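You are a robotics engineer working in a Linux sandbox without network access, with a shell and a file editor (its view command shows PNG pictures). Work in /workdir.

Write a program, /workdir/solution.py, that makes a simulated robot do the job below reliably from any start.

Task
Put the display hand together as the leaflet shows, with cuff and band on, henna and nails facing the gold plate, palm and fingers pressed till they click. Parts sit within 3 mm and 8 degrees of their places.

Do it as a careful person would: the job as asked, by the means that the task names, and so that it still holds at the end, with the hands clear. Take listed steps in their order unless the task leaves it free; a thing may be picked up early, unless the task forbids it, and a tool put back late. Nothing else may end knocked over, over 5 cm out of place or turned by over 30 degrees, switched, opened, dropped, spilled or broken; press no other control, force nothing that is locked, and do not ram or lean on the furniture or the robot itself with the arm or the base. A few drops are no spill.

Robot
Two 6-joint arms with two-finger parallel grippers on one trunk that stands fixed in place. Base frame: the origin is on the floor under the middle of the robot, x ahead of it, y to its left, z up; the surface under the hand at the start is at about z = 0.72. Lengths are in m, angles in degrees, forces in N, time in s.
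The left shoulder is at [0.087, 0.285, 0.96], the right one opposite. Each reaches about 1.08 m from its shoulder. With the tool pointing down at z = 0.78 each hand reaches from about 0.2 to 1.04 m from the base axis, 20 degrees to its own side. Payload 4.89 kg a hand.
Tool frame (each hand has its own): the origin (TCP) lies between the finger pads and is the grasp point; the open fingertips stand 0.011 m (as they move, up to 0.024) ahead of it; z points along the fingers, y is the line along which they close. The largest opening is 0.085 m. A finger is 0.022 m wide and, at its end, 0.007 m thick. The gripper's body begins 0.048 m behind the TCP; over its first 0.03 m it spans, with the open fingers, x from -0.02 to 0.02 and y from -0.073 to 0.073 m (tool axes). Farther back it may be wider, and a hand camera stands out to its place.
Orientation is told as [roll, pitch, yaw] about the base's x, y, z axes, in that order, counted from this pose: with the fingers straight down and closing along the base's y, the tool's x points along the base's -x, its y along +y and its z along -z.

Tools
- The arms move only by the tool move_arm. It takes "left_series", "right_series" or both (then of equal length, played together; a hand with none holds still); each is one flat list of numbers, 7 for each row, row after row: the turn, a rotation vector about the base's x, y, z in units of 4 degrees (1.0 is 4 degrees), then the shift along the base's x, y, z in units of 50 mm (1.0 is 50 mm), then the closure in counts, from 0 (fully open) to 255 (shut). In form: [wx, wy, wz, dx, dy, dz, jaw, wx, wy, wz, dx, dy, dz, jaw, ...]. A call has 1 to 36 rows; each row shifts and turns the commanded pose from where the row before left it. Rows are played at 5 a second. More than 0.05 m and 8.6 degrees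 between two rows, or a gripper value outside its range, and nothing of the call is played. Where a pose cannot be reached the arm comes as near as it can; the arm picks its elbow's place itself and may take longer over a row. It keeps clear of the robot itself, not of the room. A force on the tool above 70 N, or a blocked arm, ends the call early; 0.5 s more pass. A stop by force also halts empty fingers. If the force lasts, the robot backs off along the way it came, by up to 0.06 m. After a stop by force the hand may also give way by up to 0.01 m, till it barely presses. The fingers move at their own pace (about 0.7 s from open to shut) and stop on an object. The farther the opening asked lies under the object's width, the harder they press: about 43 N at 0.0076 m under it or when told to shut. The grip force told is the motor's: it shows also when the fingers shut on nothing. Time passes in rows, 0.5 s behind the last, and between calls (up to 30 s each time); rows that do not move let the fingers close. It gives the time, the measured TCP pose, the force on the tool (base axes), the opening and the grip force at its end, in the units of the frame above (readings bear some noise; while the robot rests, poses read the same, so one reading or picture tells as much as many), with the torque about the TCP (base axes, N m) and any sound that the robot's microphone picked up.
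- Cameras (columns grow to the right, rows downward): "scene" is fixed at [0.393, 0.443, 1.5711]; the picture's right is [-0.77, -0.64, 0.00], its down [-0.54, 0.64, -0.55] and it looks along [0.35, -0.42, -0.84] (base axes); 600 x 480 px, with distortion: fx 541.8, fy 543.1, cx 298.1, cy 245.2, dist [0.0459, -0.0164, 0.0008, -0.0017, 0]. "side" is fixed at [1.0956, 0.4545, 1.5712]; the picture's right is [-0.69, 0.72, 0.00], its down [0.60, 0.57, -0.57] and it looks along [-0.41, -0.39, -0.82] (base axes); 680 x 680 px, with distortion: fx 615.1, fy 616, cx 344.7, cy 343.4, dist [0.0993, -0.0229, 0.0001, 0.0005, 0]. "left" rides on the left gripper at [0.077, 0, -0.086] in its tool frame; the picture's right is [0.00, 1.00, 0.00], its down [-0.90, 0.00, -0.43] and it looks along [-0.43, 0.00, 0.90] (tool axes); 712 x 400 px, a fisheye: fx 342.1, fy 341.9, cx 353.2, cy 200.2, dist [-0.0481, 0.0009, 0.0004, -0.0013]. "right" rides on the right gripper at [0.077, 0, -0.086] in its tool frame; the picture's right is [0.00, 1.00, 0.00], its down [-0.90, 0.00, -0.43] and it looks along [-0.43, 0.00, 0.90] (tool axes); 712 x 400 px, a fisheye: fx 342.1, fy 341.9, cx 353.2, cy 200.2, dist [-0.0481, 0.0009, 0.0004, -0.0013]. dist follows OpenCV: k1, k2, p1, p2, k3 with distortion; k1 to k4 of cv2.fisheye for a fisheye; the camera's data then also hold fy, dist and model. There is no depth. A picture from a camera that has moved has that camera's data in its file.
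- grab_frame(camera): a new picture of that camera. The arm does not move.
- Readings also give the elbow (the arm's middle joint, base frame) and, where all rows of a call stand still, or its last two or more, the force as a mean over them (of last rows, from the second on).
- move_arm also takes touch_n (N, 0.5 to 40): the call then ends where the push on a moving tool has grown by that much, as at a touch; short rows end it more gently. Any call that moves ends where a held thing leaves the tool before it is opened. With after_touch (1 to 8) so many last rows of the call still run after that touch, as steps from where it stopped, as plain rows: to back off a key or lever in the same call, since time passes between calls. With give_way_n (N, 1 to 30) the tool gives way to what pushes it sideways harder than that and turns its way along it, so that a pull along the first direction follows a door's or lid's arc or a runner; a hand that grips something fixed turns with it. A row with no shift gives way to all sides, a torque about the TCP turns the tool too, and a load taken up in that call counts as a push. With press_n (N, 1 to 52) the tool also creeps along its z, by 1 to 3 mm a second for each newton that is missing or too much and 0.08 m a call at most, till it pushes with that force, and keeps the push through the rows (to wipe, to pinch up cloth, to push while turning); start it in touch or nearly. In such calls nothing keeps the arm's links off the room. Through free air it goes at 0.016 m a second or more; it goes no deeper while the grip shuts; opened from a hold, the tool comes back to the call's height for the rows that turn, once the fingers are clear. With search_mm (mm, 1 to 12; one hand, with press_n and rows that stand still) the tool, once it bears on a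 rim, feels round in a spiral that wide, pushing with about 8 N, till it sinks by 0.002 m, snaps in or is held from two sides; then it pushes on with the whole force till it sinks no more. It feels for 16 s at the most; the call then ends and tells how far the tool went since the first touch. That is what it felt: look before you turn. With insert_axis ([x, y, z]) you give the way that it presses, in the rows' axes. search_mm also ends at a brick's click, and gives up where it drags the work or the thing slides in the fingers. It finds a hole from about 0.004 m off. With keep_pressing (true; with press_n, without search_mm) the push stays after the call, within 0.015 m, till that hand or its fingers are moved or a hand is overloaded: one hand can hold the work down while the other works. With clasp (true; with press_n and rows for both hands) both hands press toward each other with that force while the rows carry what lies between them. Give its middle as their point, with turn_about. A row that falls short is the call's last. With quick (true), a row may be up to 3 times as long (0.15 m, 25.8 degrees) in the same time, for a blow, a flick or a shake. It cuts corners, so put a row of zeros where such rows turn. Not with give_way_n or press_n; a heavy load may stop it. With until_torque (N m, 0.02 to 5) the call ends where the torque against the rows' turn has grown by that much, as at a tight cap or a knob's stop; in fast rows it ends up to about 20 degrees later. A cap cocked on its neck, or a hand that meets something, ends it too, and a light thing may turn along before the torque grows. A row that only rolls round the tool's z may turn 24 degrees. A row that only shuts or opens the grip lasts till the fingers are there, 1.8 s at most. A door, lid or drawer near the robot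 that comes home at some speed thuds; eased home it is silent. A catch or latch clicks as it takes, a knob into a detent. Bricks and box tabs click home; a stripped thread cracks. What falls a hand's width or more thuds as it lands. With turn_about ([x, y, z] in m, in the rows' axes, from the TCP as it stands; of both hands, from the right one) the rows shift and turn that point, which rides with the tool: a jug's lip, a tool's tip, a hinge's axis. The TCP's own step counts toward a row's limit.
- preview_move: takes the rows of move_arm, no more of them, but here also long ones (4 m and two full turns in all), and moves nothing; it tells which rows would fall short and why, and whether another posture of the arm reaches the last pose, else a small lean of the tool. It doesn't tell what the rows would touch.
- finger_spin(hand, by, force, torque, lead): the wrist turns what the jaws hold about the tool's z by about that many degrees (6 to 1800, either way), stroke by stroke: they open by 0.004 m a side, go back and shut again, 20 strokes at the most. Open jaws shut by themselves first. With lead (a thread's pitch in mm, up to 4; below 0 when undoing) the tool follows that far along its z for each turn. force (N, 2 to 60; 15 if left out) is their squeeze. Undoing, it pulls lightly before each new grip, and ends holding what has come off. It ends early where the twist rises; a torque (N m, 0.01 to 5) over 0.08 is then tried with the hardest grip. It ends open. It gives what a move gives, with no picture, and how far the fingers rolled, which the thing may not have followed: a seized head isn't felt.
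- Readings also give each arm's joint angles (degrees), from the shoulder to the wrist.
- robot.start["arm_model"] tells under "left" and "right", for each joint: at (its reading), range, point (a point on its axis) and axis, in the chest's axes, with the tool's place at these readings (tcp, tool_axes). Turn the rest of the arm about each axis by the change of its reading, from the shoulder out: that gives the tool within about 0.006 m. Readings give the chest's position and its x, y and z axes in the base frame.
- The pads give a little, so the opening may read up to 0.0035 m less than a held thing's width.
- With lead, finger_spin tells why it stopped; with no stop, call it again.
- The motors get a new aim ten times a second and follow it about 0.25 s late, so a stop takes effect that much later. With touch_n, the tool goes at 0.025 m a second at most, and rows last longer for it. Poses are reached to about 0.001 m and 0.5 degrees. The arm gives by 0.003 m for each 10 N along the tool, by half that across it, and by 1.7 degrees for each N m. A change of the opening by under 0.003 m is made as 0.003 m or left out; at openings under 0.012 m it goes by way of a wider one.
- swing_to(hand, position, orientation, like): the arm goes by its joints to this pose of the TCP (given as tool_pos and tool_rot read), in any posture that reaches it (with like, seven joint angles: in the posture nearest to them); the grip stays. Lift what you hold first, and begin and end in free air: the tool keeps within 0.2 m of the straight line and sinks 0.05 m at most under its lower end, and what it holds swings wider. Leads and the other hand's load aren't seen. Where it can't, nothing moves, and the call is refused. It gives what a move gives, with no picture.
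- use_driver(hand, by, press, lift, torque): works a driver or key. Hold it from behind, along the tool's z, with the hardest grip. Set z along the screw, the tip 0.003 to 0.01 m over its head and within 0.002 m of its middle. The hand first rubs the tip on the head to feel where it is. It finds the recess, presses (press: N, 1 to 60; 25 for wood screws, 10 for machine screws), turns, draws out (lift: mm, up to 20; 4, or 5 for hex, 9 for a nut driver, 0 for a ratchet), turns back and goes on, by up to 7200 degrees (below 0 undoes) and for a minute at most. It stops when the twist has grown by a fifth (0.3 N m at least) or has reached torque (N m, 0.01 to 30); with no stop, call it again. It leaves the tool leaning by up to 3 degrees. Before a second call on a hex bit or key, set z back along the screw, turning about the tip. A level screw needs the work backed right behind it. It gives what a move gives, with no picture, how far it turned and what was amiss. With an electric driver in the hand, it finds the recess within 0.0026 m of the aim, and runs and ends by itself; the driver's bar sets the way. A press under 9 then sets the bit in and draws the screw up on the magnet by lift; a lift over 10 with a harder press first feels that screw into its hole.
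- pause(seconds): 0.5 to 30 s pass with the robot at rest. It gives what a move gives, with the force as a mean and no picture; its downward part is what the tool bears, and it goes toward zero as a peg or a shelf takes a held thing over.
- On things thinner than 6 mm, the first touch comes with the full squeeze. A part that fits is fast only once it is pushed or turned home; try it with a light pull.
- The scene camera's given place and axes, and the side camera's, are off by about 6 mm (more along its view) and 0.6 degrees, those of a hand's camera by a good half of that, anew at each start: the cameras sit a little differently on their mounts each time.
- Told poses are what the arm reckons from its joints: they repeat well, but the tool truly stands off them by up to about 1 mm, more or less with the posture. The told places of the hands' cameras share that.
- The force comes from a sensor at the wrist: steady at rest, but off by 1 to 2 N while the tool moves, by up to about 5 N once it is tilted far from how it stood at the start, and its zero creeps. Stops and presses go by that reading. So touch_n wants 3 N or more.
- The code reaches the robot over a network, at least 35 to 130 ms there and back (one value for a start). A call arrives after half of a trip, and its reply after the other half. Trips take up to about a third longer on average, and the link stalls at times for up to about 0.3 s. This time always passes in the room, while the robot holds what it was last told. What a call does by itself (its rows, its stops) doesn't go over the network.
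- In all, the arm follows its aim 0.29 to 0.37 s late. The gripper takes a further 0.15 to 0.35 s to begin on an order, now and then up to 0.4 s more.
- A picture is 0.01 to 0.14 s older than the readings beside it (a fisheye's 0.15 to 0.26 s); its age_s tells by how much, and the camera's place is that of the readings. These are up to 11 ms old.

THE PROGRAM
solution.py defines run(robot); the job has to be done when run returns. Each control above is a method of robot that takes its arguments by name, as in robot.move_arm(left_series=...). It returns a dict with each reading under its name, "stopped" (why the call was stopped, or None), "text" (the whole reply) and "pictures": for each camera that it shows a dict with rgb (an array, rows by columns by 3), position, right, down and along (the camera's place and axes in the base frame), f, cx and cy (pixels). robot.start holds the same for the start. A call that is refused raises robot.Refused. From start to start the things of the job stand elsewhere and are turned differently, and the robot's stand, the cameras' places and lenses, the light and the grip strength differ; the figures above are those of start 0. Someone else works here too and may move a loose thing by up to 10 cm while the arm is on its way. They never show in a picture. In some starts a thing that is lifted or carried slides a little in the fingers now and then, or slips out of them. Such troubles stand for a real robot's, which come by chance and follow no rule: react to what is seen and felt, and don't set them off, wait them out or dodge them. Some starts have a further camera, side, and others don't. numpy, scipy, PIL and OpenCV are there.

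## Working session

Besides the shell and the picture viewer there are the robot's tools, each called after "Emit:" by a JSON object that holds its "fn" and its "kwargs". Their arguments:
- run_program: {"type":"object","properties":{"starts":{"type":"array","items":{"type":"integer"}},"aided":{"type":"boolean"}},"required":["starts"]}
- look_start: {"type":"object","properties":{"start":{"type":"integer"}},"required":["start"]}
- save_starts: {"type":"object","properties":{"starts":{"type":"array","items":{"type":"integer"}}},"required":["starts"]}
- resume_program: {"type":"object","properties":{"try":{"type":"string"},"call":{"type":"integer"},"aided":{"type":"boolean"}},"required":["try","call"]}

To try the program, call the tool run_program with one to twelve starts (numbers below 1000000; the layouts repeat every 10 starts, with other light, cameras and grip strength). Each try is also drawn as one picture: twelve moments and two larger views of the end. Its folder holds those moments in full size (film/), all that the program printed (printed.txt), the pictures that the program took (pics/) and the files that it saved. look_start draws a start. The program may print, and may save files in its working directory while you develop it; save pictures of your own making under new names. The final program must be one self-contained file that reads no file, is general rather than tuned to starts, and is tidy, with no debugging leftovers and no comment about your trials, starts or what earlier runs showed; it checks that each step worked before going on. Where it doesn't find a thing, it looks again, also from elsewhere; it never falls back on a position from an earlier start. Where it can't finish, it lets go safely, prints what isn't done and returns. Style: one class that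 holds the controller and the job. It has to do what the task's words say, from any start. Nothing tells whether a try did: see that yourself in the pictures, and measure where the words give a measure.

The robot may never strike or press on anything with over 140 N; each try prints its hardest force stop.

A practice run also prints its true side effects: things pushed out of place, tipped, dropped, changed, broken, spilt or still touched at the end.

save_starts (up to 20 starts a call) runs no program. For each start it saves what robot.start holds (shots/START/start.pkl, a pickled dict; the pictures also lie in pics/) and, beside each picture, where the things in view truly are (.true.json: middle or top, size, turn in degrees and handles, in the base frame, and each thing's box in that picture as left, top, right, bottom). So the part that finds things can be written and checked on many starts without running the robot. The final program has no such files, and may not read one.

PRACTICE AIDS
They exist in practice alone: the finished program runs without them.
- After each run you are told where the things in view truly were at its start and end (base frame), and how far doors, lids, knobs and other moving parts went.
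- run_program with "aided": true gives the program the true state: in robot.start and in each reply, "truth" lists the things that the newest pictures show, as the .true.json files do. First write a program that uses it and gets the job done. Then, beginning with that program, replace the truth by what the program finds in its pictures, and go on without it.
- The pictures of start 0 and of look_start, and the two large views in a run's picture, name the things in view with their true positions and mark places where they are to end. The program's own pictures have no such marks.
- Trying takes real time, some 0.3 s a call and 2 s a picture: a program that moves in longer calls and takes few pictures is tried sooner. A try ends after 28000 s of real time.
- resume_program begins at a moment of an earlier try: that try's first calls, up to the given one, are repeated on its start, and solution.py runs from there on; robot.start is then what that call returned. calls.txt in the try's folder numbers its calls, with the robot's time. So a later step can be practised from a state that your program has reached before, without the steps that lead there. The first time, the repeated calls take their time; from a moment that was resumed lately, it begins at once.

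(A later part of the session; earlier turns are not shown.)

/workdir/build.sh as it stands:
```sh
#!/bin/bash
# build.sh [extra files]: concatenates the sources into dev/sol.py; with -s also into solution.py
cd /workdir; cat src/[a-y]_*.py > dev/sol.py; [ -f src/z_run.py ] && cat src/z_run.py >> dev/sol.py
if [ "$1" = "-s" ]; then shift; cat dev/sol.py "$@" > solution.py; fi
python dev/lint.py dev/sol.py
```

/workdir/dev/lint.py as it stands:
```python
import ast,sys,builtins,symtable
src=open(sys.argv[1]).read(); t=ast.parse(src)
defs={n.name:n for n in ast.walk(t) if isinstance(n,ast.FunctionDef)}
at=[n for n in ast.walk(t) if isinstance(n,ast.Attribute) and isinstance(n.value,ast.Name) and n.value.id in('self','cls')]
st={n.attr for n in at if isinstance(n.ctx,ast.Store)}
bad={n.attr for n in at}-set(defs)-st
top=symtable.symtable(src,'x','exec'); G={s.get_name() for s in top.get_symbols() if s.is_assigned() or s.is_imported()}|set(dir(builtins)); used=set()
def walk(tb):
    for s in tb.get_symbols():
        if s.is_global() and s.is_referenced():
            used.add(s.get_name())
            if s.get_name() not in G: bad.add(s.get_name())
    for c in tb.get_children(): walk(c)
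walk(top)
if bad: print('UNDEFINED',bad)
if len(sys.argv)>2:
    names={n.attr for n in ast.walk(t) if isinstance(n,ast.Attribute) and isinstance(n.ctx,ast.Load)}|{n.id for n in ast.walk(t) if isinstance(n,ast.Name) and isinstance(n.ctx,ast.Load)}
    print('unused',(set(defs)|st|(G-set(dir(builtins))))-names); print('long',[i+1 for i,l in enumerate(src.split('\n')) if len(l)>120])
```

```bash
cd /workdir && cat src/h_find.py
```

```text
    # ---- Finding the parts ----

    def plan_view(self, views, grid, height):
        """The colours that the views show on a level grid over the table, and how much each of them counts."""
        points = np.dstack([grid, np.full(grid.shape[:2], self.table + height)])
        colours, weights = [], []
        for view in views:
            eye, pixels = view.pose[:3, 3], self.project(view, points)
            steepness = unit(eye - points)[..., 2]
            seen = self.framed(view, pixels) & (steepness > 0.5)
            seen[seen] = ~np.concatenate([self.hidden(eye, some, view.screens) for some in np.array_split(points[seen], 20)])
            colours.append(self.colours(view, pixels))
            weights.append(seen * steepness ** 2 + 1e-9)
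        return np.array(colours), np.array(weights)

    def wood_map(self, views, grid, height, least=0.04):
        """Near 1 where all views show wood or gold at that height, near 0 over felt and bare table."""
        colours, weights = self.plan_view(views, grid, height)
        wood = np.clip((self.warmth(colours) - least) / 0.22, 0.03, 1)
        return (np.average(np.sqrt(wood), 0, weights) ** 2 * (weights.sum(0) > 0.01)).astype(np.float32)

    @staticmethod
    def grid(low, high, cell):
        return np.dstack(np.meshgrid(np.arange(low[0], high[0], cell), np.arange(low[1], high[1], cell)))

    def balance(self, hand, views):
        """Sets the camera's colour gains so that the table comes out grey."""
        colours, weights = self.plan_view(views, self.grid(*WORK_AREA, 0.01), 0)
        colours = colours[(weights > 0.01) & (colours.max(-1) < 248)]
        table = np.median(colours[colours.mean(1) > np.percentile(colours.mean(1), 65)], 0)
        gains = (table.mean() / table).astype(np.float32)
        self.gains[hand] = self.gains[hand] * gains
        for view in views:
            view.image = view.image * gains

    def find_board(self, views):
        grid = self.grid(*WORK_AREA, 2 * CELL)
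        colours, weights = self.plan_view(views, grid, FELT)
        blue = (self.warmth(colours) < -0.3) & (colours[..., 2] > 1.2 * colours[..., 1])
        blue = (np.average(blue, 0, weights) > 0.5) & (weights.sum(0) > 0.01)
        count, labels, stats, _ = cv2.connectedComponentsWithStats(blue.astype(np.uint8))
        if count < 2:
            raise RuntimeError("the board is not to be seen")
        middle, size, angle = cv2.minAreaRect(grid[labels == 1 + stats[1:, -1].argmax()].astype(np.float32))
        angle = (angle + 90 * (size[0] >= size[1])) % 180 - 90
        pose = shift((*middle, self.table)) @ turn(angle * Z)
        if "post" in self.poses:
            self.poses["post"] = pose @ inv(self.board.pose) @ self.poses["post"]
        self.board = Record(pose=pose, half=np.sort(size)[::-1] / 2 + 0.012)

    def off_board(self, points):
        """How far points lie beside the board; negative over it."""
        return (np.abs(apply(inv(self.board.pose), points)[..., :2]) - self.board.half).max(-1)

    def level(self, point):
        return self.table + FELT * (self.off_board(point) < 0)

    def rested(self, name, pose):
        """The pose, raised or lowered onto its support if it is all but there."""
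        skin = apply(pose, self.shapes[name].skin)
        gap = np.min(skin[:, 2] - self.level(skin))
        if name == "band" and gap > POST / 2:
            gap -= POST
        return shift(-gap * Z) @ pose if abs(gap) < 3 * MM and np.ptp(self.level(skin)) == 0 else pose

    def find_leaflet(self, points):
        """The leaning sheet among the points that were seen in two views, as balls."""
        points = points[(np.abs(points - (0.75, 0, self.table + 0.25)) < (0.5, 0.45, 0.17)).all(1)]
        best = points[:0]
        for a, b, c in np.random.default_rng(0).choice(points, (300, 3)) if len(points) else []:
            normal = unit(np.cross(b - a, c - a))
            flat = points[np.abs((points - a) @ normal) < 3 * MM]
            if norm(normal[:2]) > 0.4 and len(flat) > len(best):
                best = flat
        if len(best) < 50:
            raise RuntimeError("the leaflet is not to be seen")
        sheet = best[cKDTree(best).query(best, 6)[0][:, -1] < 0.03]
        normal = np.linalg.svd(sheet - sheet.mean(0), full_matrices=False)[2][2]
        normal *= np.sign(normal[2])
        plane = frame(sheet.mean(0), normal, np.cross(Z, normal))
        spread = apply(inv(plane), sheet)
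        foot = (self.table - plane[2, 3]) / plane[2, 1]
        face = self.grid((spread[:, 0].min() - 0.02, foot), spread.max(0)[:2] + (0.02, 0.04), 0.008).reshape(-1, 2)
        return self.balls(apply(plane, np.column_stack([face, np.full(len(face), -0.004)])), 0.006)

    def map_clutter(self, views):
        """Whatever else stands beside the board, as low columns."""
        grid = self.grid(*WORK_AREA, 0.01)
        colours, weights = self.plan_view(views, grid, 0.045)
        spots = np.dstack([grid, np.full(grid.shape[:2], self.table)])
        self.clutter = self.leaflet
        strange = ((np.average(np.abs(self.warmth(colours)) > 0.3, 0, weights) > 0.6) & (weights.sum(0) > 0.01)
                   & (self.off_board(spots) > 0.01) & (cKDTree(self.things()[:, :2]).query(grid)[0] > 0.02))
        strange = cv2.morphologyEx(strange.astype(np.uint8), cv2.MORPH_OPEN, np.ones((4, 4))) > 0
        self.clutter = np.vstack([self.leaflet] + [self.balls(spots[strange] + up * Z, 0.008) for up in (0.02, 0.04, 0.055)])

    def rests(self, name):
        """The ways in which a part lies or stands: its pose over the support, and the turns that tell it apart."""
        if name in FINGERS:
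            lying = [90, -90] if name == "thumb" else [92]
            ways = [(tip, range(0, 360, 10)) for tip in lying] + [(0, range(0, 360, 30 if name == "thumb" else 360))]
        elif name == "palm":
            ways = [(tip, range(0, 360, 8)) for tip in (90, -90, 0)]
        else:
            ways = [(0, range(0, 180, 5 if name == "stand" else 180))]
        for tip, yaws in ways:
            pose = turn(tip * X) @ shift(-self.shapes[name].middle)
            yield shift(-apply(pose, self.shapes[name].skin)[:, 2].min() * Z) @ pose, yaws

    def footprint(self, name, pose, corner, size, above=-np.inf):
        mask = np.zeros(size, np.uint8)
        triangles = apply(pose, self.shapes[name].triangles)
        for triangle in triangles[triangles[..., 2].max(1) > above]:
            cv2.fillConvexPoly(mask, np.int32((triangle[:, :2] - corner) / CELL * 16), 1, shift=4)
        return mask

    def guesses(self, name, grid, maps):
        """The resting poses whose footprint stands out best in the low or the high wood map."""
        half = int(norm(self.shapes[name].high - self.shapes[name].low) / 2 / CELL) + 5
        for rest, yaws in self.rests(name):
            upright = rest[2, 2] > 0.9 and name in (*FINGERS, "palm")
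            mask = self.footprint(name, rest, -half * CELL, (2 * half + 1,) * 2, SLICES[1] - FELT if upright else -1)
            core = mask if name == "cuff" else cv2.erode(mask, cv2.getStructuringElement(cv2.MORPH_CROSS, (3, 3)))
            border = cv2.dilate(mask, cv2.getStructuringElement(cv2.MORPH_ELLIPSE, (7, 7))) - mask
            if name == "band":
                cv2.circle(border, (half, half), 5, 0, -1)
            template = np.float32(core / core.sum() - border / border.sum())
            turned = [cv2.warpAffine(template, cv2.getRotationMatrix2D((half, half), -yaw, 1), mask.shape) for yaw in yaws]
            scores = np.array([cv2.filter2D(maps[int(upright)], -1, kernel) for kernel in turned])
            for _ in range({"palm": 10, "peg": 14}.get(name, 9 if name in FINGERS else 4)):
                k, row, column = np.unravel_index(scores.argmax(), scores.shape)
                if scores[k, row, column] < 0.12:
                    break
                spot = np.array([*grid[row, column], 0])
                pose = shift(spot + self.level(spot) * Z) @ turn(yaws[k] * Z)
                variants = [np.eye(4)]
                if name == "band":
                    variants.append(shift(0.01 * Z))
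                elif name in FINGERS and not upright:
                    variants.append(turn(180 * Z))
                for variant in variants:
                    yield scores[k, row, column], pose @ variant @ rest
                alike = np.cos(np.radians(np.array(yaws) - yaws[k])) > (0.9 if name == "palm" else -2)
                scores[alike[:, None, None] & (norm(grid - spot[:2], axis=2) < 0.014)] = 0

    def candidates(self, name, views, grid, maps, screens=()):
        """Fitted poses of a part with their scores."""
        shape = self.shapes[name]
        for contrast, guess in self.guesses(name, grid, maps):
            middle = apply(guess, shape.middle)
            near = [view for view in views if self.framed(view, self.project(view, middle), 15)]
            near.sort(key=lambda view: norm(view.pose[:3, 3] - middle))
            slack = (3, 3, 0.1, 0.1, 0.1, 0.1) if name == "peg" else (4, 4, 2, 4, 4, 8)
            pose, share = self.fit(shape, guess, near[:4], slack, (9, 7, 4, 3)[name != "palm":], screens)
            yield Record(name=name, pose=pose, share=share, score=share + 0.5 * contrast)

    def find_parts(self, views, names):
        """Finds the named parts in pictures of the whole table, the large ones first; no two may overlap."""
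        grid = self.grid(*WORK_AREA, CELL)
        free = cKDTree(self.leaflet[self.leaflet[:, 2] > self.table + 0.015, :2]).query(grid)[0] > 0.006
        maps = [self.wood_map(views, grid, height) * free for height in SLICES]
        for group in (["stand"], ["palm"], ["cuff"], list(FINGERS), ["band"]):
            found = [each for name in group if name in names for each in self.candidates(name, views, grid, maps)]
            for each in sorted(found, key=lambda each: -each.score):
                if each.name not in self.poses and each.share > 0.4 and not self.overlaps(each.name, each.pose):
                    self.poses[each.name] = self.rested(each.name, each.pose)

    def find_pegs(self, views):
        grid = self.grid(*WORK_AREA, CELL)
        wood = self.wood_map(views, grid, SLICES[0], -0.25)
        wood[self.off_board(np.dstack([grid, wood])) > -0.015] = 0
        for name, pose in self.poses.items():
            wood[cv2.dilate(self.footprint(name, pose, WORK_AREA[0], wood.shape), None) > 0] = 0
        found = self.candidates("peg", views, grid, [wood], self.screens())
        self.pegs = [each.pose for each in found if each.score > 0.7 and not self.overlaps("peg", each.pose)]

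    def screens(self, but=()):
        return [apply(pose, self.shapes[name].triangles) for name, pose in self.poses.items() if name not in but]

    def face_plate(self, views):
        """Turns the stand's pose round if the gold plate is on its other side."""
        evidence = 0
        for view, (sign, yaw) in product(views, ((1, 0), (-1, 180))):
            pose = self.poses["stand"] @ turn(yaw * Z)
            points = apply(pose, [[(x * MM, -0.05, z * MM) for x in range(-50, 51, 2)] for z in (8, 10, 12)])
            pixels = self.project(view, points)
            squareness = unit(points[1, 25] - view.pose[:3, 3]) @ pose[:3, 1]
            if squareness > 0.15 and self.framed(view, pixels).all() and not self.hidden(view.pose[:3, 3], points[1], view.screens).any():
                colours = self.colours(view, pixels).mean(0)
                yellow = (colours[:, 1] - colours[:, 2]) / (colours.sum(1) + 15)
                evidence += sign * squareness * (yellow[16:35].mean() - yellow[np.r_[:8, -8:0]].mean() - 0.04)
        if evidence < 0:
            self.poses["stand"] = self.poses["stand"] @ turn(180 * Z)

    @staticmethod
    def nail_likeness(colours, name):
        """How surely colours are those of a finger's nail, by their hue as it departs from the wood's."""
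        hue = np.log((colours[..., ::2] + 12) / (colours[..., 1:2] + 12)) - WOOD_HUE
        way = heading(FINGERS[name].nail)[:2]
        return np.clip((hue @ way - 0.2) / 0.25, 0, 1) * np.clip((unit(hue) @ way - 0.8) / 0.1, 0, 1)

    def face_nail(self, name, pose, views, colour=None):
        """Rolls a finger's pose till its nail covers the nail-coloured pixels. Returns it and how well they agree."""
        finger = FINGERS[name]
        end = pose @ turn(-finger.bend * Y, 0.016 * Z) @ shift((finger.length - 8.4) * MM * Z)
        sights = []
        for view in views:
            eye = view.pose[:3, 3]
            window = self.grid((-0.012,) * 2, (0.012,) * 2, 0.4 * MM)
            points = end[:3, 3] + window @ frame(eye, end[:3, 3] - eye, view.pose[:3, 0])[:3, :2].T
            pixels = self.project(view, points)
            likeness = self.nail_likeness(self.colours(view, pixels), colour or name).ravel()
            points = points.reshape(-1, 3)
            ways = unit(points - eye)
            seen = self.framed(view, pixels).ravel() & ~self.hidden(eye, points, view.screens)
            sights.append((apply(inv(end), points[seen]) / MM, ways[seen] @ end[:3, :3], likeness[seen]))
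        points, ways, likeness = map(np.concatenate, zip(*sights))
        wood = np.full(len(points), -40.0)
        for _ in range(40):
            at = points + wood[:, None] * ways
            wood += np.minimum(norm(np.maximum(at * [1, 1, 0.91], [-np.inf, -np.inf, 0]), axis=1) - 6.95, 5)

        def nail(roll):
            local = np.diag(1 / np.append(NAIL_SIZE, 1)) @ inv(turn(roll * Z) @ shift(NAIL_PLACE) @ turn(NAIL_LEAN * X))
            start, way = apply(local, points), ways @ local[:3, :3].T
            a, b = np.sum(way * way, 1), np.sum(start * way, 1)
            inside = 1 - np.sum(start * start, 1) + b * b / a
            entry = -b / a - np.sqrt(np.maximum(inside, 0) / a)
            return np.clip(0.5 + 5 * inside, 0, 1) * np.clip(0.5 + 3 * (wood - entry), 0, 1)

        rolls = np.arange(0, 1 if finger.bend else 360, 8)
        likeness = likeness * np.max([nail(roll) for roll in range(0, 360, 20)], 0)

        def agreement(roll):
            cover = nail(roll)
            return 2 * cover @ likeness / (cover @ cover + likeness @ likeness + 10)

        roll = max(rolls, key=agreement)
        if not finger.bend:
            roll = max(roll + np.arange(-6, 6.1, 0.5), key=agreement)
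        return pose @ turn(roll * Z), agreement(roll)

    def overlaps(self, name, pose):
        others = [apply(at, self.shapes[other].skin)[:, :2] for other, at in self.poses.items() if other != name]
        mine = apply(pose, self.shapes[name].skin)[:, :2]
        return bool(others) and np.mean(cKDTree(np.vstack(others)).query(mine)[0] < 2 * MM) > 0.3
```

```bash
cd /workdir && cat src/i_handle.py
```

```text
    # ---- Picking up, setting down, handing over ----

    def middle(self, name):
        return apply(self.poses[name], self.shapes[name].middle)

    def upright(self, name):
        return self.poses[name][2, 2] > 0.9

    def confirm(self, name, views):
        """Measures a part anew. The last view must show it about where it was."""
        shape, screens = self.shapes[name], self.screens([name])
        pose, _ = self.fit(shape, self.poses[name], views, (4, 4, 0.5, 1.5, 1.5, 5), screens=screens)
        _, share = self.fit(shape, pose, views[-1:], (1,) * 6, (3,), screens)
        self.log("confirm", name, pose, share)
        if share < 0.35:
            raise RuntimeError(f"the {name} is not where it was")
        self.poses[name] = pose
        if name in FINGERS:
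            rolled, agreement = self.face_nail(name, pose, views)
            if agreement > 0.5:
                self.poses[name] = rolled

    def pinch(self, contact, across, up, lean, depth, width):
        """The tool's pose to close across a contact point, with the pads' lowest corner this deep under it."""
        cos, sin = np.cos(np.radians(lean)), abs(np.sin(np.radians(lean)))
        aside = max(0.011 - depth / (cos + sin), 0) * min(abs(lean) / 35, 1)
        back = (depth - (0.011 - aside) * sin) / cos
        return (frame(contact, -up, np.cross(up, across)) @ turn(lean * Y)
                @ shift((np.sign(lean) * aside, 0, back - self.tip(width))))

    @staticmethod
    def fitting_grasp(name):
        """How the right hand holds the palm or a finger to fit it: the tool's pose in the part's frame."""
        if name == "palm":
            return frame((0.012, 0, 0.07), -Z, X)
        if name == "thumb":
            return frame((-0.01, 0, 0.054), -Z, -X)
        return frame((FINGERS[name].length - 3) * MM * Z, -Z, X)

    def grasps(self, name, for_fitting):
        """Ways to take a part where it is, each with a cost."""
        pose = self.poses[name]
        if for_fitting and name in (*FINGERS, "palm"):
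            width = WIDTHS.get(name, WIDTHS["shaft"])
            yield Record(pose=pose @ self.fitting_grasp(name), width=width, opening=width + 0.018, cost=0, direct=True)
        elif self.upright(name):
            height, depth = {"stand": (52, 15), "palm": (62, 15), "cuff": (9, 7), "band": (4.5, 3.3)}.get(name, (45, 10))
            width = WIDTHS.get(name, WIDTHS["shaft"])
            flat = name in ("palm", "thumb")
            leans = [0] if for_fitting else [0, 10, -10, 20, -20, 30, -30, 38, -38, 46, -46]
            for yaw, lean in product(range(90, 450, 180 if flat else 15), leans):
                across = pose[:3, :3] @ heading(yaw)
                grasp = self.pinch(apply(pose, height * MM * Z), across, pose[:3, 2], lean, depth * MM, width)
                yield Record(pose=grasp, width=width, opening=width + 0.016, cost=abs(lean) / 10, direct=for_fitting)
        elif name == "palm":
            up = pose[:3, 1] * np.sign(pose[2, 1])
            for side, lean in product((1, -1), (0, 10, -10)):
                contact = apply(pose, (-0.021, 0, 0.039)) + 0.008 * up
                grasp = self.pinch(contact, side * pose[:3, 2], up, lean, 0.004, 0.078)
                yield Record(pose=grasp, width=0.078, opening=WIDE, cost=abs(lean) / 5, direct=True)
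        else:
            axis = pose[:3, 2]
            across = unit(np.cross(Z, axis))
            places = [8, 3, 13] + [place for place in (30, 40, 50) if name != "thumb"]
            for place, side, lean, spare in product(places, (1, -1), (0, 15, 30, -10), (0.014, 0.007)):
                width = WIDTHS["collar" if place < 16 else "shaft"]
                grasp = self.pinch(apply(pose, place * MM * Z), side * across, np.cross(axis, across), -side * lean,
                                   width / 2 - 0.002, width)
                cost = abs(place - 8) / 6 + abs(lean) / 15 + (spare < 0.01) + 0.5 * (grasp[:3, 0] @ axis > 0)
                yield Record(pose=grasp, width=width, opening=width + spare, cost=cost, direct=place < 16)

    def room_above(self, hand, pose, grasp, balls):
        """The least gap on the way straight down to a pose and while the jaws close there."""
        gap = self.room(hand, pose, grasp.width, balls, floor=self.table - 0.004)
        for rise in (0, 0.015, 0.04, 0.1):
            if gap > 0:
                gap = min(gap, self.room(hand, shift(rise * Z) @ pose, grasp.opening, balls))
        return gap

    def free_grasps(self, hand, name, for_fitting=False):
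        """The grasps that the hand can make: first the roomy ones by their cost, then the tight ones."""
        balls, ranked, tight = self.things([name, "post"] if name == "band" else [name]), [], []
        for grasp in self.grasps(name, for_fitting):
            posture = self.posture(hand, grasp.pose)
            if posture:
                grasp.cost += (posture.wrist[2] / 150) ** 2 + 0.4 * self.tries * self.chance.random()
                ranked.append(grasp)
        for grasp in sorted(ranked, key=lambda grasp: grasp.cost):
            grasp.gap = self.room_above(hand, grasp.pose, grasp, balls)
            if grasp.gap > 3 * MM:
                yield grasp
            elif grasp.gap > 0:
                tight.append(grasp)
        yield from sorted(tight, key=lambda grasp: -grasp.gap)

    def take_hold(self, hand, name, pose, width):
        """Closes the jaws on a part that is at this pose."""
        self.grip(hand, 0)
        self.log("hold", name, self.width(hand), self.force(hand))
        if abs(self.width(hand) - width) > 0.004:
            raise RuntimeError(f"the {hand} hand has no proper hold of the {name}")
        self.held[hand] = Record(name=name, pose=inv(self.tool(hand)) @ pose, width=self.width(hand))

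    def let_go(self, hand, spare=0.014):
        load, self.held[hand] = self.held[hand], None
        pose = self.tool(hand) @ load.pose
        self.grip(hand, load.width + spare)
        return pose

    def pick(self, hand, name, grasp):
        self.park(self.other(hand))
        self.grip(hand, WIDE)
        expected = self.poses[name]
        self.travel(hand, shift(0.1 * Z) @ grasp.pose)
        views = []
        for rise in (0.04, 0):
            views.append(self.look(hand))
            self.confirm(name, views)
            pose = self.poses[name]
            if not self.upright(name) and self.shapes[name].round:
                pose = frame(pose[:3, 3], pose[:3, 2], expected[:3, 0])
            goal = shift(rise * Z) @ self.rested(name, pose) @ inv(expected) @ grasp.pose
            if not rise:
                self.grip(hand, grasp.opening)
                self.settle(hand, shift(0.035 * Z) @ goal)
            self.glide(hand, goal, 0.004, touch_n=7)
            if self.miss(hand, goal) > 0.003:
                raise RuntimeError(f"something is in the way over the {name}")
        self.take_hold(hand, name, self.poses[name], grasp.width)
        pose = self.poses.pop(name)
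        self.nudge(hand, 0.03 * Z, 0.005)
        if name == "band" and pose[2, 3] > self.level(pose[:3, 3]) + POST / 2:
            self.poses["post"] = pose

    def levelled(self, name, pose):
        """The resting pose, over the origin, that comes nearest to how a part is turned now."""
        if name in FINGERS and abs(pose[2, 2]) < 0.7:
            up = unit(pose[2, :3] * [1, 1, 0]) - 0.035 * Z
        else:
            up = max((rest[2, :3] for rest, _ in self.rests(name)), key=lambda up: up @ pose[2, :3])
        level = np.eye(4)
        level[:3, :3] = Rotation.align_vectors([Z], [pose[:3, :3] @ up])[0].as_matrix() @ pose[:3, :3]
        level = level @ shift(-self.shapes[name].middle)
        return shift(-apply(level, self.shapes[name].skin)[:, 2].min() * Z) @ level

    def free_place(self, hand, name, pose, grasp):
        """A clear resting pose for a part, in reach of both arms, where the hand can set it down with this grasp."""
        shape, balls = self.shapes[name], self.things([name])
        level = self.levelled(name, pose)
        radius = norm(apply(level, shape.skin)[:, :2], axis=1).max()
        spots = self.grid((0.3, -0.04), (0.72, 0.34), 0.02).reshape(-1, 2)
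        spots = np.column_stack([spots, np.zeros(len(spots))])
        spots = spots[(cKDTree(balls[:, :2]).query(spots[:, :2])[0] > radius + 0.04)
                      & (np.abs(self.off_board(spots)) > radius + 0.005)
                      & (norm((spots - apply(MIRROR["right"], ARM_FOOT))[:, :2], axis=1) < 0.82)]
        spots = spots[np.argsort(norm(spots[:, :2] - (BENCH if name == "stand" else SHELF), axis=1))]
        facing = 180 - np.degrees(np.arctan2(level[1, 0], level[0, 0]))
        for yaw, spot in product((0, 15, -15, 45, -45, 90, -90, 135, -135, 180), spots[self.tries * 3:][:30:5]):
            goal = shift(spot + self.level(spot) * Z) @ turn((facing + yaw) * Z) @ level
            if self.room_above(hand, goal @ inv(pose) @ grasp.pose, grasp, balls) > 3 * MM:
                return goal
        return None

    def set_down(self, hand, goal):
        name = self.held[hand].name
        goal = goal @ inv(self.held[hand].pose)
        self.travel(hand, shift(0.035 * Z) @ goal, 0.03)
        self.glide(hand, shift(-0.006 * Z) @ goal, 0.002, touch_n=5)
        self.log("set_down", name, (self.tool(hand) - goal)[:3, 3] / MM)
        if self.tool(hand)[2, 3] > goal[2, 3] + 0.012:
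            raise RuntimeError(f"something lies where the {name} was to go")
        self.poses[name] = self.rested(name, self.let_go(hand))
        self.nudge(hand, 0.08 * Z)

    def carry_near(self, name):
        """The left hand brings a part to where the right one can work on it."""
        for grasp in islice(self.free_grasps("left", name), 12):
            goal = self.free_place("left", name, self.poses[name], grasp)
            if goal is not None:
                self.pick("left", name, grasp)
                return self.set_down("left", goal)
        raise RuntimeError(f"no way to bring the {name} near")

    def meeting_places(self, name):
        """Poses in the air where the right hand can take what the left one holds, the easiest first."""
        load, grasp, balls = self.held["left"], self.fitting_grasp(name), self.things()
        ranked = []
        for x, y, height, azimuth, dip, roll in product((0.56, 0.63), (0.03, 0.1), (0.15, 0.2), range(-180, -29, 30),
                                                        (-15, -35, -55), range(0, 360, 30)):
            pose = frame((x, y, self.table + height), heading(azimuth, dip), Z) @ turn(roll * Z)
            postures = [self.posture("left", pose @ inv(load.pose)), self.posture("right", pose @ grasp)]
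            if all(postures):
                strain = sum(norm((posture.wrist - (0, 90, 0)) / (60, 50, 130)) ** 4 for posture in postures)
                ranked.append((strain + 4 * height, pose))
        for _, pose in sorted(ranked, key=lambda each: each[0])[:300]:
            giving, taking = pose @ inv(load.pose), pose @ grasp
            left = np.vstack([balls, self.arm_balls("left", giving, load.width)])
            if (all(self.room("left", giving @ shift(-back * Z), WIDE, balls, load, self.table + 0.04) > 0.02
                    and self.room("right", taking @ shift(-back * Z), WIDE, balls, None, self.table + 0.04) > 0.02
                    for back in (0, 0.07)) and self.room("right", taking @ shift(-0.03 * Z), 0.04, left) > 0.015):
                yield pose

    def hand_over(self, name):
        """The right hand takes the palm or a finger from the left one, the way it is to be fitted."""
        shape, load, grasp = self.shapes[name], self.held["left"], self.fitting_grasp(name)
        width = WIDTHS.get(name, WIDTHS["shaft"])
        self.grip("right", width + 0.03)
        for _ in range(3):
            for pose in islice(self.meeting_places(name), 0, 40, 8):
                if self.reach("left", pose @ inv(load.pose), 0.04) and self.reach("right", pose @ grasp @ shift(-0.06 * Z), 0.04):
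                    break
            else:
                break
            views = [self.look(hand) for hand in HANDS]
            pose, share = self.refit(shape, self.tool("left") @ load.pose, views)
            self.log("handover", name, pose, share, (pose - self.tool("left") @ load.pose)[:3, 3] / MM)
            if share < 0.3:
                raise RuntimeError(f"the {name} is not to be made out in the left hand")
            if name in FINGERS:
                pose, agreement = self.face_nail(name, pose, views)
                self.log("nail", name, agreement, turn_between(self.tool("left") @ load.pose, pose) @ pose[:3, 2])
            load.pose = inv(self.tool("left")) @ pose
            if not self.reach("right", pose @ grasp @ shift(-0.042 * Z), 0.04):
                self.park("right")
                continue
            views[1] = self.look("right")
            pose, _ = self.fit(shape, pose, views[1:], (1, 1, 1, 0.3, 0.3, 0.3), (5, 3))
            if name in FINGERS:
                pose, agreement = self.face_nail(name, pose, views[1:])
                self.log("nail", name, agreement, turn_between(self.tool("left") @ load.pose, pose) @ pose[:3, 2])
            self.grip("right", width + 0.016)
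            self.glide("right", pose @ grasp, 0.005, touch_n=8)
            if self.miss("right", pose @ grasp) > 0.004:
                raise RuntimeError(f"the right hand met the {name} on its way")
            self.settle("right", pose @ grasp)
            self.take_hold("right", name, pose, width)
            self.let_go("left")
            return self.glide("left", self.tool("left") @ shift(-0.07 * Z))
        raise RuntimeError(f"no place to hand the {name} over")

    def refit(self, shape, guess, views, screens=()):
        """Fits a held part, which may have slid in the jaws."""
        best = self.fit(shape, guess, views, (5, 5, 5, 5, 5, 5), (14, 8, 5, 3), screens)
        return best

    def take(self, name):
        """Gets a part into the right hand, the way it is to be fitted."""
        for _ in range(10):
            grasp = next(self.free_grasps("right", name, True), None) if self.upright(name) else None
            if grasp:
                return self.pick("right", name, grasp)
            grasp = next(self.free_grasps("left", name), None)
            if grasp and grasp.direct:
                self.pick("left", name, grasp)
                return self.hand_over(name)
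            if grasp:
                self.carry_near(name)
            else:
                self.make_reachable(name)
        raise RuntimeError(f"the {name} stays out of reach")

    def make_reachable(self, name):
        raise RuntimeError(f"the {name} is out of reach")
```

```bash
cd /workdir && cat src/k_job.py dev/dbg.py dev/x3.py dev/dv.py dev/ed.py
```

```text
    # ---- Fitting the parts ----

    def seat(self, name):
        """The part that this one sits on, and the pose that it has there."""
        if name in FINGERS:
            support, (x, z) = "palm", FINGERS[name].seat
        else:
            support, x, z = {"cuff": ("stand", 0, 20), "palm": ("stand", 0, 66), "band": ("ring", 0, 16)}[name]
        pose = self.poses["stand"].copy()
        pose[:3, 3] = apply(self.poses[support], (x * MM, 0, z * MM))
        return support, frame(pose[:3, 3], Z, pose[:3, 0])

    def watch(self, point, aside=0, distance=0.17):
        """The left camera looks at a point from the side of the gold plate."""
        x, y = self.poses["stand"][:2, 1]
        self.grip("left", WIDE)
        return self.look_at("left", point, np.degrees(np.arctan2(y, x)) + aside, 25, distance, 0.02)

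    def register(self, view, support, focus):
        """Shifts a view so that it shows the support, around the focus, just where it is known to be."""
        load = self.held["right"]
        screens = self.screens([support])
        if load:
            screens.append(apply(self.tool("right") @ load.pose, self.shapes[load.name].triangles))
        pose, share = self.fit(self.shapes[support], self.poses[support], [view], (2, 2, 2, 0.01, 0.01, 0.01), (8, 5, 3),
                               screens, focus)
        self.log("register", support, (pose - self.poses[support])[:3, 3] / MM, share)
        if share < 0.25:
            raise RuntimeError(f"the {support} is not where it was")
        correction = self.poses[support] @ inv(pose)
        return Record(**{**vars(view), "pose": correction @ view.pose, "screens": apply(correction, view.screens)})

    def align(self, name, support, hover, focus):
        """Brings the part in the right hand to hover over its seat, by what both cameras show."""
        load = self.held["right"]
        for _ in range(5):
            self.settle("right", hover @ inv(load.pose))
            views = [self.register(self.look(hand), support, focus) for hand in HANDS]
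            pose, share = self.refit(self.shapes[name], self.tool("right") @ load.pose, views, self.screens())
            self.log("align", name, pose, share, (pose - hover)[:3, 3] / MM, turn_between(hover, pose))
            if share < 0.25:
                raise RuntimeError(f"the {name} is not to be made out in the right hand")
            load.pose = inv(self.tool("right")) @ pose
            if norm(pose[:3, 3] - hover[:3, 3]) < MM and norm(turn_between(hover, pose)) < 1.5:
                break
        self.settle("right", hover @ inv(load.pose))

    def lower_on(self, name):
        """Lowers the part in the right hand till it hangs just over its seat."""
        support, seat = self.seat(name)
        load = self.held["right"]
        height = {"cuff": 0.058, "band": 0.06}.get(name, 0.012)
        if name in ("cuff", "band"):
            seat = frame(seat[:3, 3], Z, (frame(seat[:3, 3], -Z, seat[:3, 0]) @ load.pose)[:3, 0])
        top, hover = seat[:3, 3] + height * Z, shift((height + 0.018) * Z) @ seat
        self.watch(top)
        self.travel("right", shift(0.015 * Z) @ hover @ inv(load.pose), 0.04)
        for x, y in ((0, 0), (0, 0), (0.7, 0), (-0.7, 0), (0, 0.7), (0, -0.7)):
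            self.align(name, support, shift((x * MM, y * MM, 0)) @ hover, top)
            for rise, step in ((height + 0.003, 0.004), (0.003, 0.0015)):
                goal = shift((x * MM, y * MM, rise)) @ seat @ inv(load.pose)
                if not self.nudge("right", (goal - self.tool("right"))[2, 3] * Z, step, touch_n=5):
                    break
                if rise > height:
                    self.settle("right", goal)
            short = (self.tool("right") @ load.pose - seat)[2, 3]
            self.log("lowered", name, short / MM, self.force("right"), self.reading["stopped"])
            if short < 0.007:
                return
            self.nudge("right", (height + 0.018 - short) * Z)
        raise RuntimeError(f"the {name} doesn't go onto its seat")

    def push(self, limit):
        """Pushes down with the right hand till it clicks, the force is reached or the grip slides."""
        rest, start = self.force("right")[2], self.tool("right")[2, 3]
        while not self.clicked and self.force("right")[2] - rest < limit and start - self.tool("right")[2, 3] < 0.008:
            self.nudge("right", -1.5 * MM * Z)
            self.log("push", round(self.force("right")[2] - rest, 1), round((start - self.tool("right")[2, 3]) / MM, 1), self.reading.get("heard"))

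    def holds_fast(self, rest):
        """Whether the part in the right hand stands a light pull."""
        slack = None
        for _ in range(40):
            push = self.force("right")[2] - rest
            if push < -3.5:
                return True
            if slack is None and push < 1:
                slack = self.tool("right")[2, 3]
            if slack is not None and self.tool("right")[2, 3] > slack + 0.003:
                break
            self.nudge("right", max(0.8, push / 5) * MM * Z)
        return False

    def press_home(self, name):
        self.call("pause", seconds=0.5)
        rest = self.force("right")[2]
        self.push(28)
        fast = self.holds_fast(rest)
        self.log("pressed", name, self.clicked, fast)
        self.poses[name] = self.let_go("right")
        self.nudge("right", 0.045 * Z)
        if not fast:
            raise RuntimeError(f"the {name} doesn't click")

    def inspect_seated(self, name):
        """Measures a part on its seat. Returns how far it is shifted (mm) and turned (degrees) from there."""
        support, seat = self.seat(name)
        views = [self.register(self.look(hand), support, seat[:3, 3]) for hand in HANDS]
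        pose, share = self.fit(self.shapes[name], seat, views, (2, 2, 2, 3, 3, 5), screens=self.screens([name]))
        agreement = 1
        if name in FINGERS:
            pose, agreement = self.face_nail(name, pose, views)
            self.log("nails", [round(turn_between(seat, self.face_nail(name, pose, [view])[0])[2], 1) for view in views])
        self.poses[name] = pose
        self.log("seated", name, pose, share, agreement, (pose - seat)[:3, 3] / MM, turn_between(seat, pose))
        return (pose - seat)[:3, 3] / MM, turn_between(seat, pose)

    def mount(self, name):
        self.take(name)
        self.clicked = False
        self.lower_on(name)
        if name == "palm":
            self.press_home(name)
        else:
            self.poses[name] = self.let_go("right", 0.01)
            self.nudge("right", {"cuff": 0.07, "band": 0.08}.get(name, 0.04) * Z)
        if name in FINGERS:
            self.watch(self.middle(name) + 0.01 * Z)
            for _ in range(4):
                _, spin = self.inspect_seated(name)
                seat = self.seat(name)[1]
                self.glide("right", seat @ turn(np.clip(spin[2], -25, 25) * Z) @ self.fitting_grasp(name), 0.005, touch_n=6)
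                self.take_hold("right", name, self.poses[name], WIDTHS["shaft"])
                self.glide("right", seat @ self.fitting_grasp(name))
                if abs(spin[2]) < 3:
                    break
                self.let_go("right", 0.01)
                self.nudge("right", 0.04 * Z)
            self.press_home(name)
        self.inspect_seated(name)
        self.fitted[name] = inv(self.poses["stand"]) @ self.poses[name]

    def place_stand(self):
        for _ in range(3):
            if norm(self.poses["stand"][:2, 3] - BENCH) > 0.12 or self.poses["stand"][1, 1] > -0.9:
                self.carry_near("stand")
                views = [self.watch(self.middle("stand"), aside, 0.22) for aside in (-35, 35)]
                self.confirm("stand", views)
                self.face_plate(views)

    def first_look(self):
        for hand in HANDS:
            self.nudge(hand, max(0.001, self.table + 0.33 - self.tool(hand)[2, 3]) * Z)
        points = []
        for hand in HANDS[::-1]:
            views = self.overview(hand)
            points.append(self.calibrate(hand, views))
            self.balance(hand, views)
        self.leaflet = self.find_leaflet(np.vstack(points))
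        self.find_board(views)
        self.find_parts(views, ["stand", "palm", "cuff", "band", *FINGERS])
        self.find_pegs(views)
        self.map_clutter(views)
        self.face_plate(views)
        for name in FINGERS:
            self.poses[name] = self.face_nail(name, self.poses[name], views)[0]

    def log(self, *items):
        pass



import pickle, traceback, time as _t
np.set_printoptions(precision=2, suppress=True, linewidth=200)
def _key(t): return t['name'].split()[1] if t['name'].startswith('wooden') else t['name'].split()[-1]
class Spy:
    def __init__(s, robot): s.r = robot; s.start = robot.start; s.Refused = robot.Refused; s.truth = {}; s.n = 0; s.add(robot.start)
    def add(s, r): s.truth.update({_key(t): t for t in r.get('truth', [])}); return r
    def __getattr__(s, k):
        def f(**a): s.n += 1; return s.add(getattr(s.r, k)(**a))
        return f
class Dbg(DisplayHand):
    nfit = 0
    def log(s, *items):
        o = []
        for it in items:
            if isinstance(it, np.ndarray) and it.shape == (4, 4):
                t = s.robot.truth.get(items[1]); m = apply(it, s.shapes[items[1]].middle)
                o.append(f"err{((m - t['centre']) / MM).round(1)} yaw {np.degrees(np.arctan2(it[1, 0], it[0, 0])):.1f}/{t['yaw']:.0f} tilt {np.degrees(np.arccos(min(1,it[2, 2]))):.1f}/{t.get('tilt')}" if t else f"at{(m / MM).round(1)}")
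            else: o.append(f"{it:.4g}" if isinstance(it, (float, np.floating)) else str(it)[:90])
        with open('log.txt', 'a') as f: print(f"{s.robot.n} f{s.nfit}", *o, file=f)
    def fit(s, shape, guess, views, *a, **k):
        r = super().fit(shape, guess, views, *a, **k)
        if not any(f.name == 'candidates' for f in traceback.extract_stack(limit=3)):
            s.nfit += 1; name = [n for n, v in s.shapes.items() if v is shape][0]
            pickle.dump((name, guess, [Record(**{**vars(v), 'image': v.image.clip(0, 255).round().astype(np.uint8)}) for v in views], a, k, r, s.robot.truth, s.poses), open(f'fit{s.nfit}.pkl', 'wb'))
        return r
    def save(s):
        pickle.dump({k: v for k, v in vars(s).items() if k not in ('robot', 'shapes', 'reading')}, open(f'state{s.robot.n}.pkl', 'wb')); s.log('STATE')
    def load(s, f): vars(s).update(pickle.load(open(f, 'rb'))); s.robot.n = int(f.split('state')[-1][:-4])
    def mount(s, name): s.call('pause', seconds=0.5); s.save(); s.log('MOUNT', name, s.reading['time']); return super().mount(name)
def run(robot):
    d=Dbg(Spy(robot)); d.first_look(); d.call('pause',seconds=.5); d.save()
    d.place_stand(); d.carry_near('band')
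    for n in ['cuff','palm',*FINGERS,'band']: d.mount(n)
import sys,glob,pickle,json,time; sys.path.insert(0,'/workdir/dev')
from sol import *
from vis import grid
np.set_printoptions(precision=2,suppress=True,linewidth=200)
D=DisplayHand.__new__(DisplayHand); D.shapes=D.kit()
cal=pickle.load(open('/workdir/dev/cal.pkl','rb'))
def toolpose(r,h):
    T=shift(r[h+'_tool_pos']); T[:3,:3]=Rotation.from_euler('xyz',r[h+'_tool_rot'],degrees=True).as_matrix()@np.diag([-1.,1,-1]); return T
CUBE=D.mesh([D.block((0,0,0),(1,1,1))]).triangles/MM
def boxtris(b,m=0): return ((b[:,0]-m)[:,None,None]+CUBE*(b[:,1]-b[:,0]+2*m)[:,None,None]).reshape(-1,3,3)
def key(t): return t['name'].split()[1] if t['name'].startswith('wooden') else t['name'].split()[-1]
def oldview(f,s=None):
    d=pickle.load(open(f,'rb')); h,c=list(d['rep']['pictures'].items())[0]
    T=shift(c['position']); T[:3,:3]=Rotation.from_matrix(np.stack([c['right'],c['down'],c['along']],1)).as_matrix(); told=T
    if s is not None: x=cal[s,h]; T=T@shift(x[:3]*MM)@turn(x[3:])
    scr=np.vstack([apply(toolpose(d['last'],g),boxtris(D.gripper_boxes(d['last'][g+'_gripper_width'])[:-1],MM)) for g in HANDS])
    return Record(hand=h,pose=T,told=told,tool=toolpose(d['last'],h),width=d['last'][h+'_gripper_width'],image=cv2.GaussianBlur(c['rgb'].astype(np.float32),(0,0),0.6),focal=np.array([c['f'],c['fy']]),centre=np.array([c['cx'],c['cy']]),dist=np.array(c['dist']),screens=scr,truth={key(t):t for t in d['rep'].get('truth',[])},last=d['last'])
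def draw(view,items,size=350,screens=(),centre=None,half=None):
    out=[D.outline(view,sh,T,np.vstack([view.screens,*screens])) for sh,T in items]
    px=D.project(view,np.vstack([apply(T,sh.skin) for sh,T in items])); c=(px.min(0)+px.max(0))/2; hw=(px.max(0)-px.min(0)).max()/2+12
    if centre is not None: c=D.project(view,centre); hw=half
    k=size/(2*hw); M=np.array([[k,0,size/2-k*c[0]],[0,k,size/2-k*c[1]]])
    im=cv2.warpAffine(view.image[...,::-1].clip(0,255).astype(np.uint8),M,(size,size),flags=cv2.INTER_CUBIC)
    for o,col in zip(out,[(0,255,0),(255,255,0),(255,0,255)]*5):
        for p in o[1]@M[:,:2].T+M[:,2]: cv2.circle(im,tuple((p*16).round().astype(int).tolist()),10,col,-1,cv2.LINE_AA,4)
    return im
def truthpose(n,t,roll=0):
    sh=D.shapes[n]; R=turn(t['yaw']*Z)
    if n=='palm' and t['tilt']>45: R=R@turn(90*X)
    elif t['tilt']>45: R=turn(roll*Z)@turn(92*X)
    return shift(t['centre'])@R@shift(-sh.middle)
def sub(f,a,b,new):
    f='/workdir/src/'+f+'.py'; s=open(f).read(); i=s.index(a); j=s.index(b,i) if b else len(s); open(f,'w').write(s[:i]+new+s[j:])
def rep(f,a,b):
    f='/workdir/src/'+f+'.py'; s=open(f).read(); assert a in s,a; open(f,'w').write(s.replace(a,b))
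```

View /workdir/start0/pics/000_side.png

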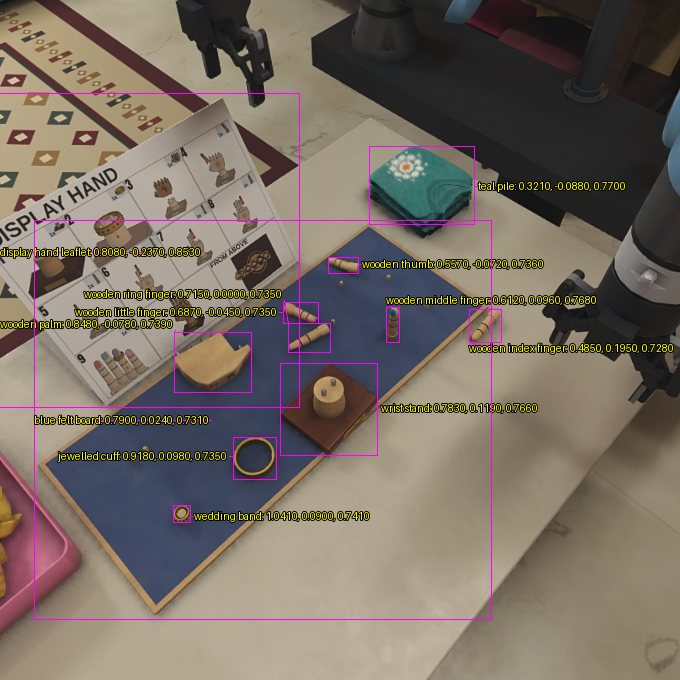

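```bash
cd /workdir && ls runs | tail -20; ls runs/017_start1 | head -80; tail -15 runs/017_start1/calls.txt | cut -c1-250; cat dev/t6.py; du -sh runs; df -h . | tail -1
```

```text
009_start0
010_start0
011_start0
012_start0
012_start1
012_start3
013_start0
014_start0
015_start5
016_start0
016_start1
016_start2
016_start3
016_start4
016_start5
016_start6
016_start7
016_start8
016_start9
017_start1
calls.txt
film
film.png
fit1.pkl
fit10.pkl
fit11.pkl
fit12.pkl
fit13.pkl
fit14.pkl
fit15.pkl
fit16.pkl
fit17.pkl
fit18.pkl
fit19.pkl
fit2.pkl
fit20.pkl
fit21.pkl
fit22.pkl
fit23.pkl
fit24.pkl
fit25.pkl
fit26.pkl
fit27.pkl
fit28.pkl
fit29.pkl
fit3.pkl
fit30.pkl
fit4.pkl
fit5.pkl
fit6.pkl
fit7.pkl
fit8.pkl
fit9.pkl
log.txt
pics
printed.txt
solution.py
state116.pkl
state189.pkl
state62.pkl
193 381.7 s preview_move
194 389.6 s move_arm
195 390.7 s pause
196 390.8 s grab_frame
197 394.8 s move_arm
198 395.9 s pause
199 396.0 s grab_frame
200 397.4 s move_arm
201 398.8 s move_arm
202 400.1 s move_arm
203 401.5 s move_arm
204 404.0 s move_arm
205 406.0 s move_arm
206 408.1 s move_arm
207 410.1 s move_arm
from dv import *
def setup(s):
    S=pickle.load(open(f'/workdir/runs/016_start{s}/survey.pkl','rb'))
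    d=DisplayHand(Record(start=pickle.load(open(f'/workdir/shots/{s}/start.pkl','rb')))); d.reading=S['reading']; P=[]
    for h in HANDS:
        for v in S[h]: v.image=v.image.astype(np.float32)
        P.append(d.calibrate(h,S[h])); d.balance(h,S[h])
    return d,S,np.vstack(P),{key(t):t for t in S['truth'].values()}
if __name__=='__main__':
  ims=[]
  for s in map(int,sys.argv[1:]):
    t0=time.time(); d,S,P,T=setup(s); t1=time.time()
    V=S['left']; d.dbg=True; d.leaflet=d.find_leaflet(P); d.find_board(V); d.find_parts(V,['stand','palm','cuff','band',*FINGERS]); d.find_pegs(V); d.map_clutter(V); d.face_plate(V)
    M,q=d.face_nail('middle',d.poses['middle'],V); yw=lambda T:np.degrees(np.arctan2(T[1,0],T[0,0])).round()
    print('\n',s,len(d.poses),max(norm(apply(p,d.shapes[n].middle)-T[n]['centre'])/MM for n,p in d.poses.items()).round(1),'yaw',yw(d.poses['stand'])-T['stand']['yaw'],yw(M),round(q,2),'leaf',(d.leaflet[:,:3].min(0)-T['leaflet']['centre']+np.array(T['leaflet']['size'])/2)//MM,(d.leaflet[:,:3].max(0)-T['leaflet']['centre']-np.array(T['leaflet']['size'])/2)//MM,sorted((p[:2,3]*1000).round().astype(int).tolist() for p in d.pegs))
    g=d.grid(*WORK_AREA,CELL); im=np.dstack([d.wood_map(S['left'],g,h) for h in (.05,.013,.013)]); im=(im*255).astype(np.uint8).copy()
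    for b in d.clutter[::3]: cv2.circle(im,tuple(((b[:2]-WORK_AREA[0])/CELL).astype(int).tolist()),0,(0,0,255))
    ims.append(im[::-1]); d.robot=None; pickle.dump((d,S,T),open(f'/tmp/sv{s}.pkl','wb'))
  cv2.imwrite('/workdir/w/a.png',grid(ims[:9],3))
829M	runs
/dev/vda        252G  3.2G   79G   4% /
```

```bash
cd /workdir && ./build.sh && cd dev && (python t6.py 0 1 2 3 4 > /tmp/a.txt 2>&1 & python t6.py 5 6 7 8 9 > /tmp/b.txt 2>&1; wait); cat /tmp/a.txt /tmp/b.txt | grep -v '^$'
```

```text
 0 9 1.7 yaw 0.0 97.0 0.86 leaf [-17.  23.  -3.] [14.  5. 15.] [[519, 8], [521, 98], [589, -43], [660, 6], [1018, -30], [1040, -30]]
 1 9 1.8 yaw 0.0 100.0 0.92 leaf [-8. 23. -3.] [13.  1. 22.] [[520, 0], [520, 90], [590, -50], [660, 0], [1018, -30], [1040, -30]]
 2 9 1.6 yaw 0.0 100.0 0.9 leaf [-11.  22.  -3.] [11.  1. 23.] [[520, -1], [520, 89], [590, -51], [660, -1], [1019, -31], [1041, -31]]
 3 9 1.6 yaw 0.0 101.0 0.9 leaf [-6. 24. -3.] [22.  1. 23.] [[520, 0], [520, 90], [590, -50], [660, 0], [1041, -30]]
 4 9 1.2 yaw 0.0 102.0 0.89 leaf [-7. 22. -3.] [15.  2. 23.] [[520, -1], [520, 90], [590, -51], [661, -1], [1020, -31], [1042, -31]]
 5 9 1.9 yaw 0.0 97.0 0.88 leaf [-7. 23. -3.] [13.  1. 22.] [[521, 0], [521, 90], [591, -50], [661, 0], [1020, -30], [1042, -30]]
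 6 9 1.9 yaw 0.0 100.0 0.88 leaf [-6. 22. -3.] [24.  2. 22.] [[519, 0], [519, 90], [589, -50], [660, 0], [1018, -30], [1040, -29]]
 7 9 2.5 yaw 0.0 99.0 0.92 leaf [-20.  23.  -3.] [16.  0. 22.] [[520, 0], [521, 90], [591, -50], [661, 0], [1020, -30], [1042, -30]]
 8 9 2.6 yaw 0.0 97.0 0.84 leaf [-5. 24. -3.] [17.  3. 22.] [[521, -1], [521, 89], [591, -51], [661, 0], [1021, -31], [1044, -30]]
 9 9 2.2 yaw 0.0 102.0 0.89 leaf [-16.  30.  -3.] [21.  2.  9.] [[520, -1], [520, 89], [590, -51], [660, 0], [1020, -31], [1042, -30]]
```

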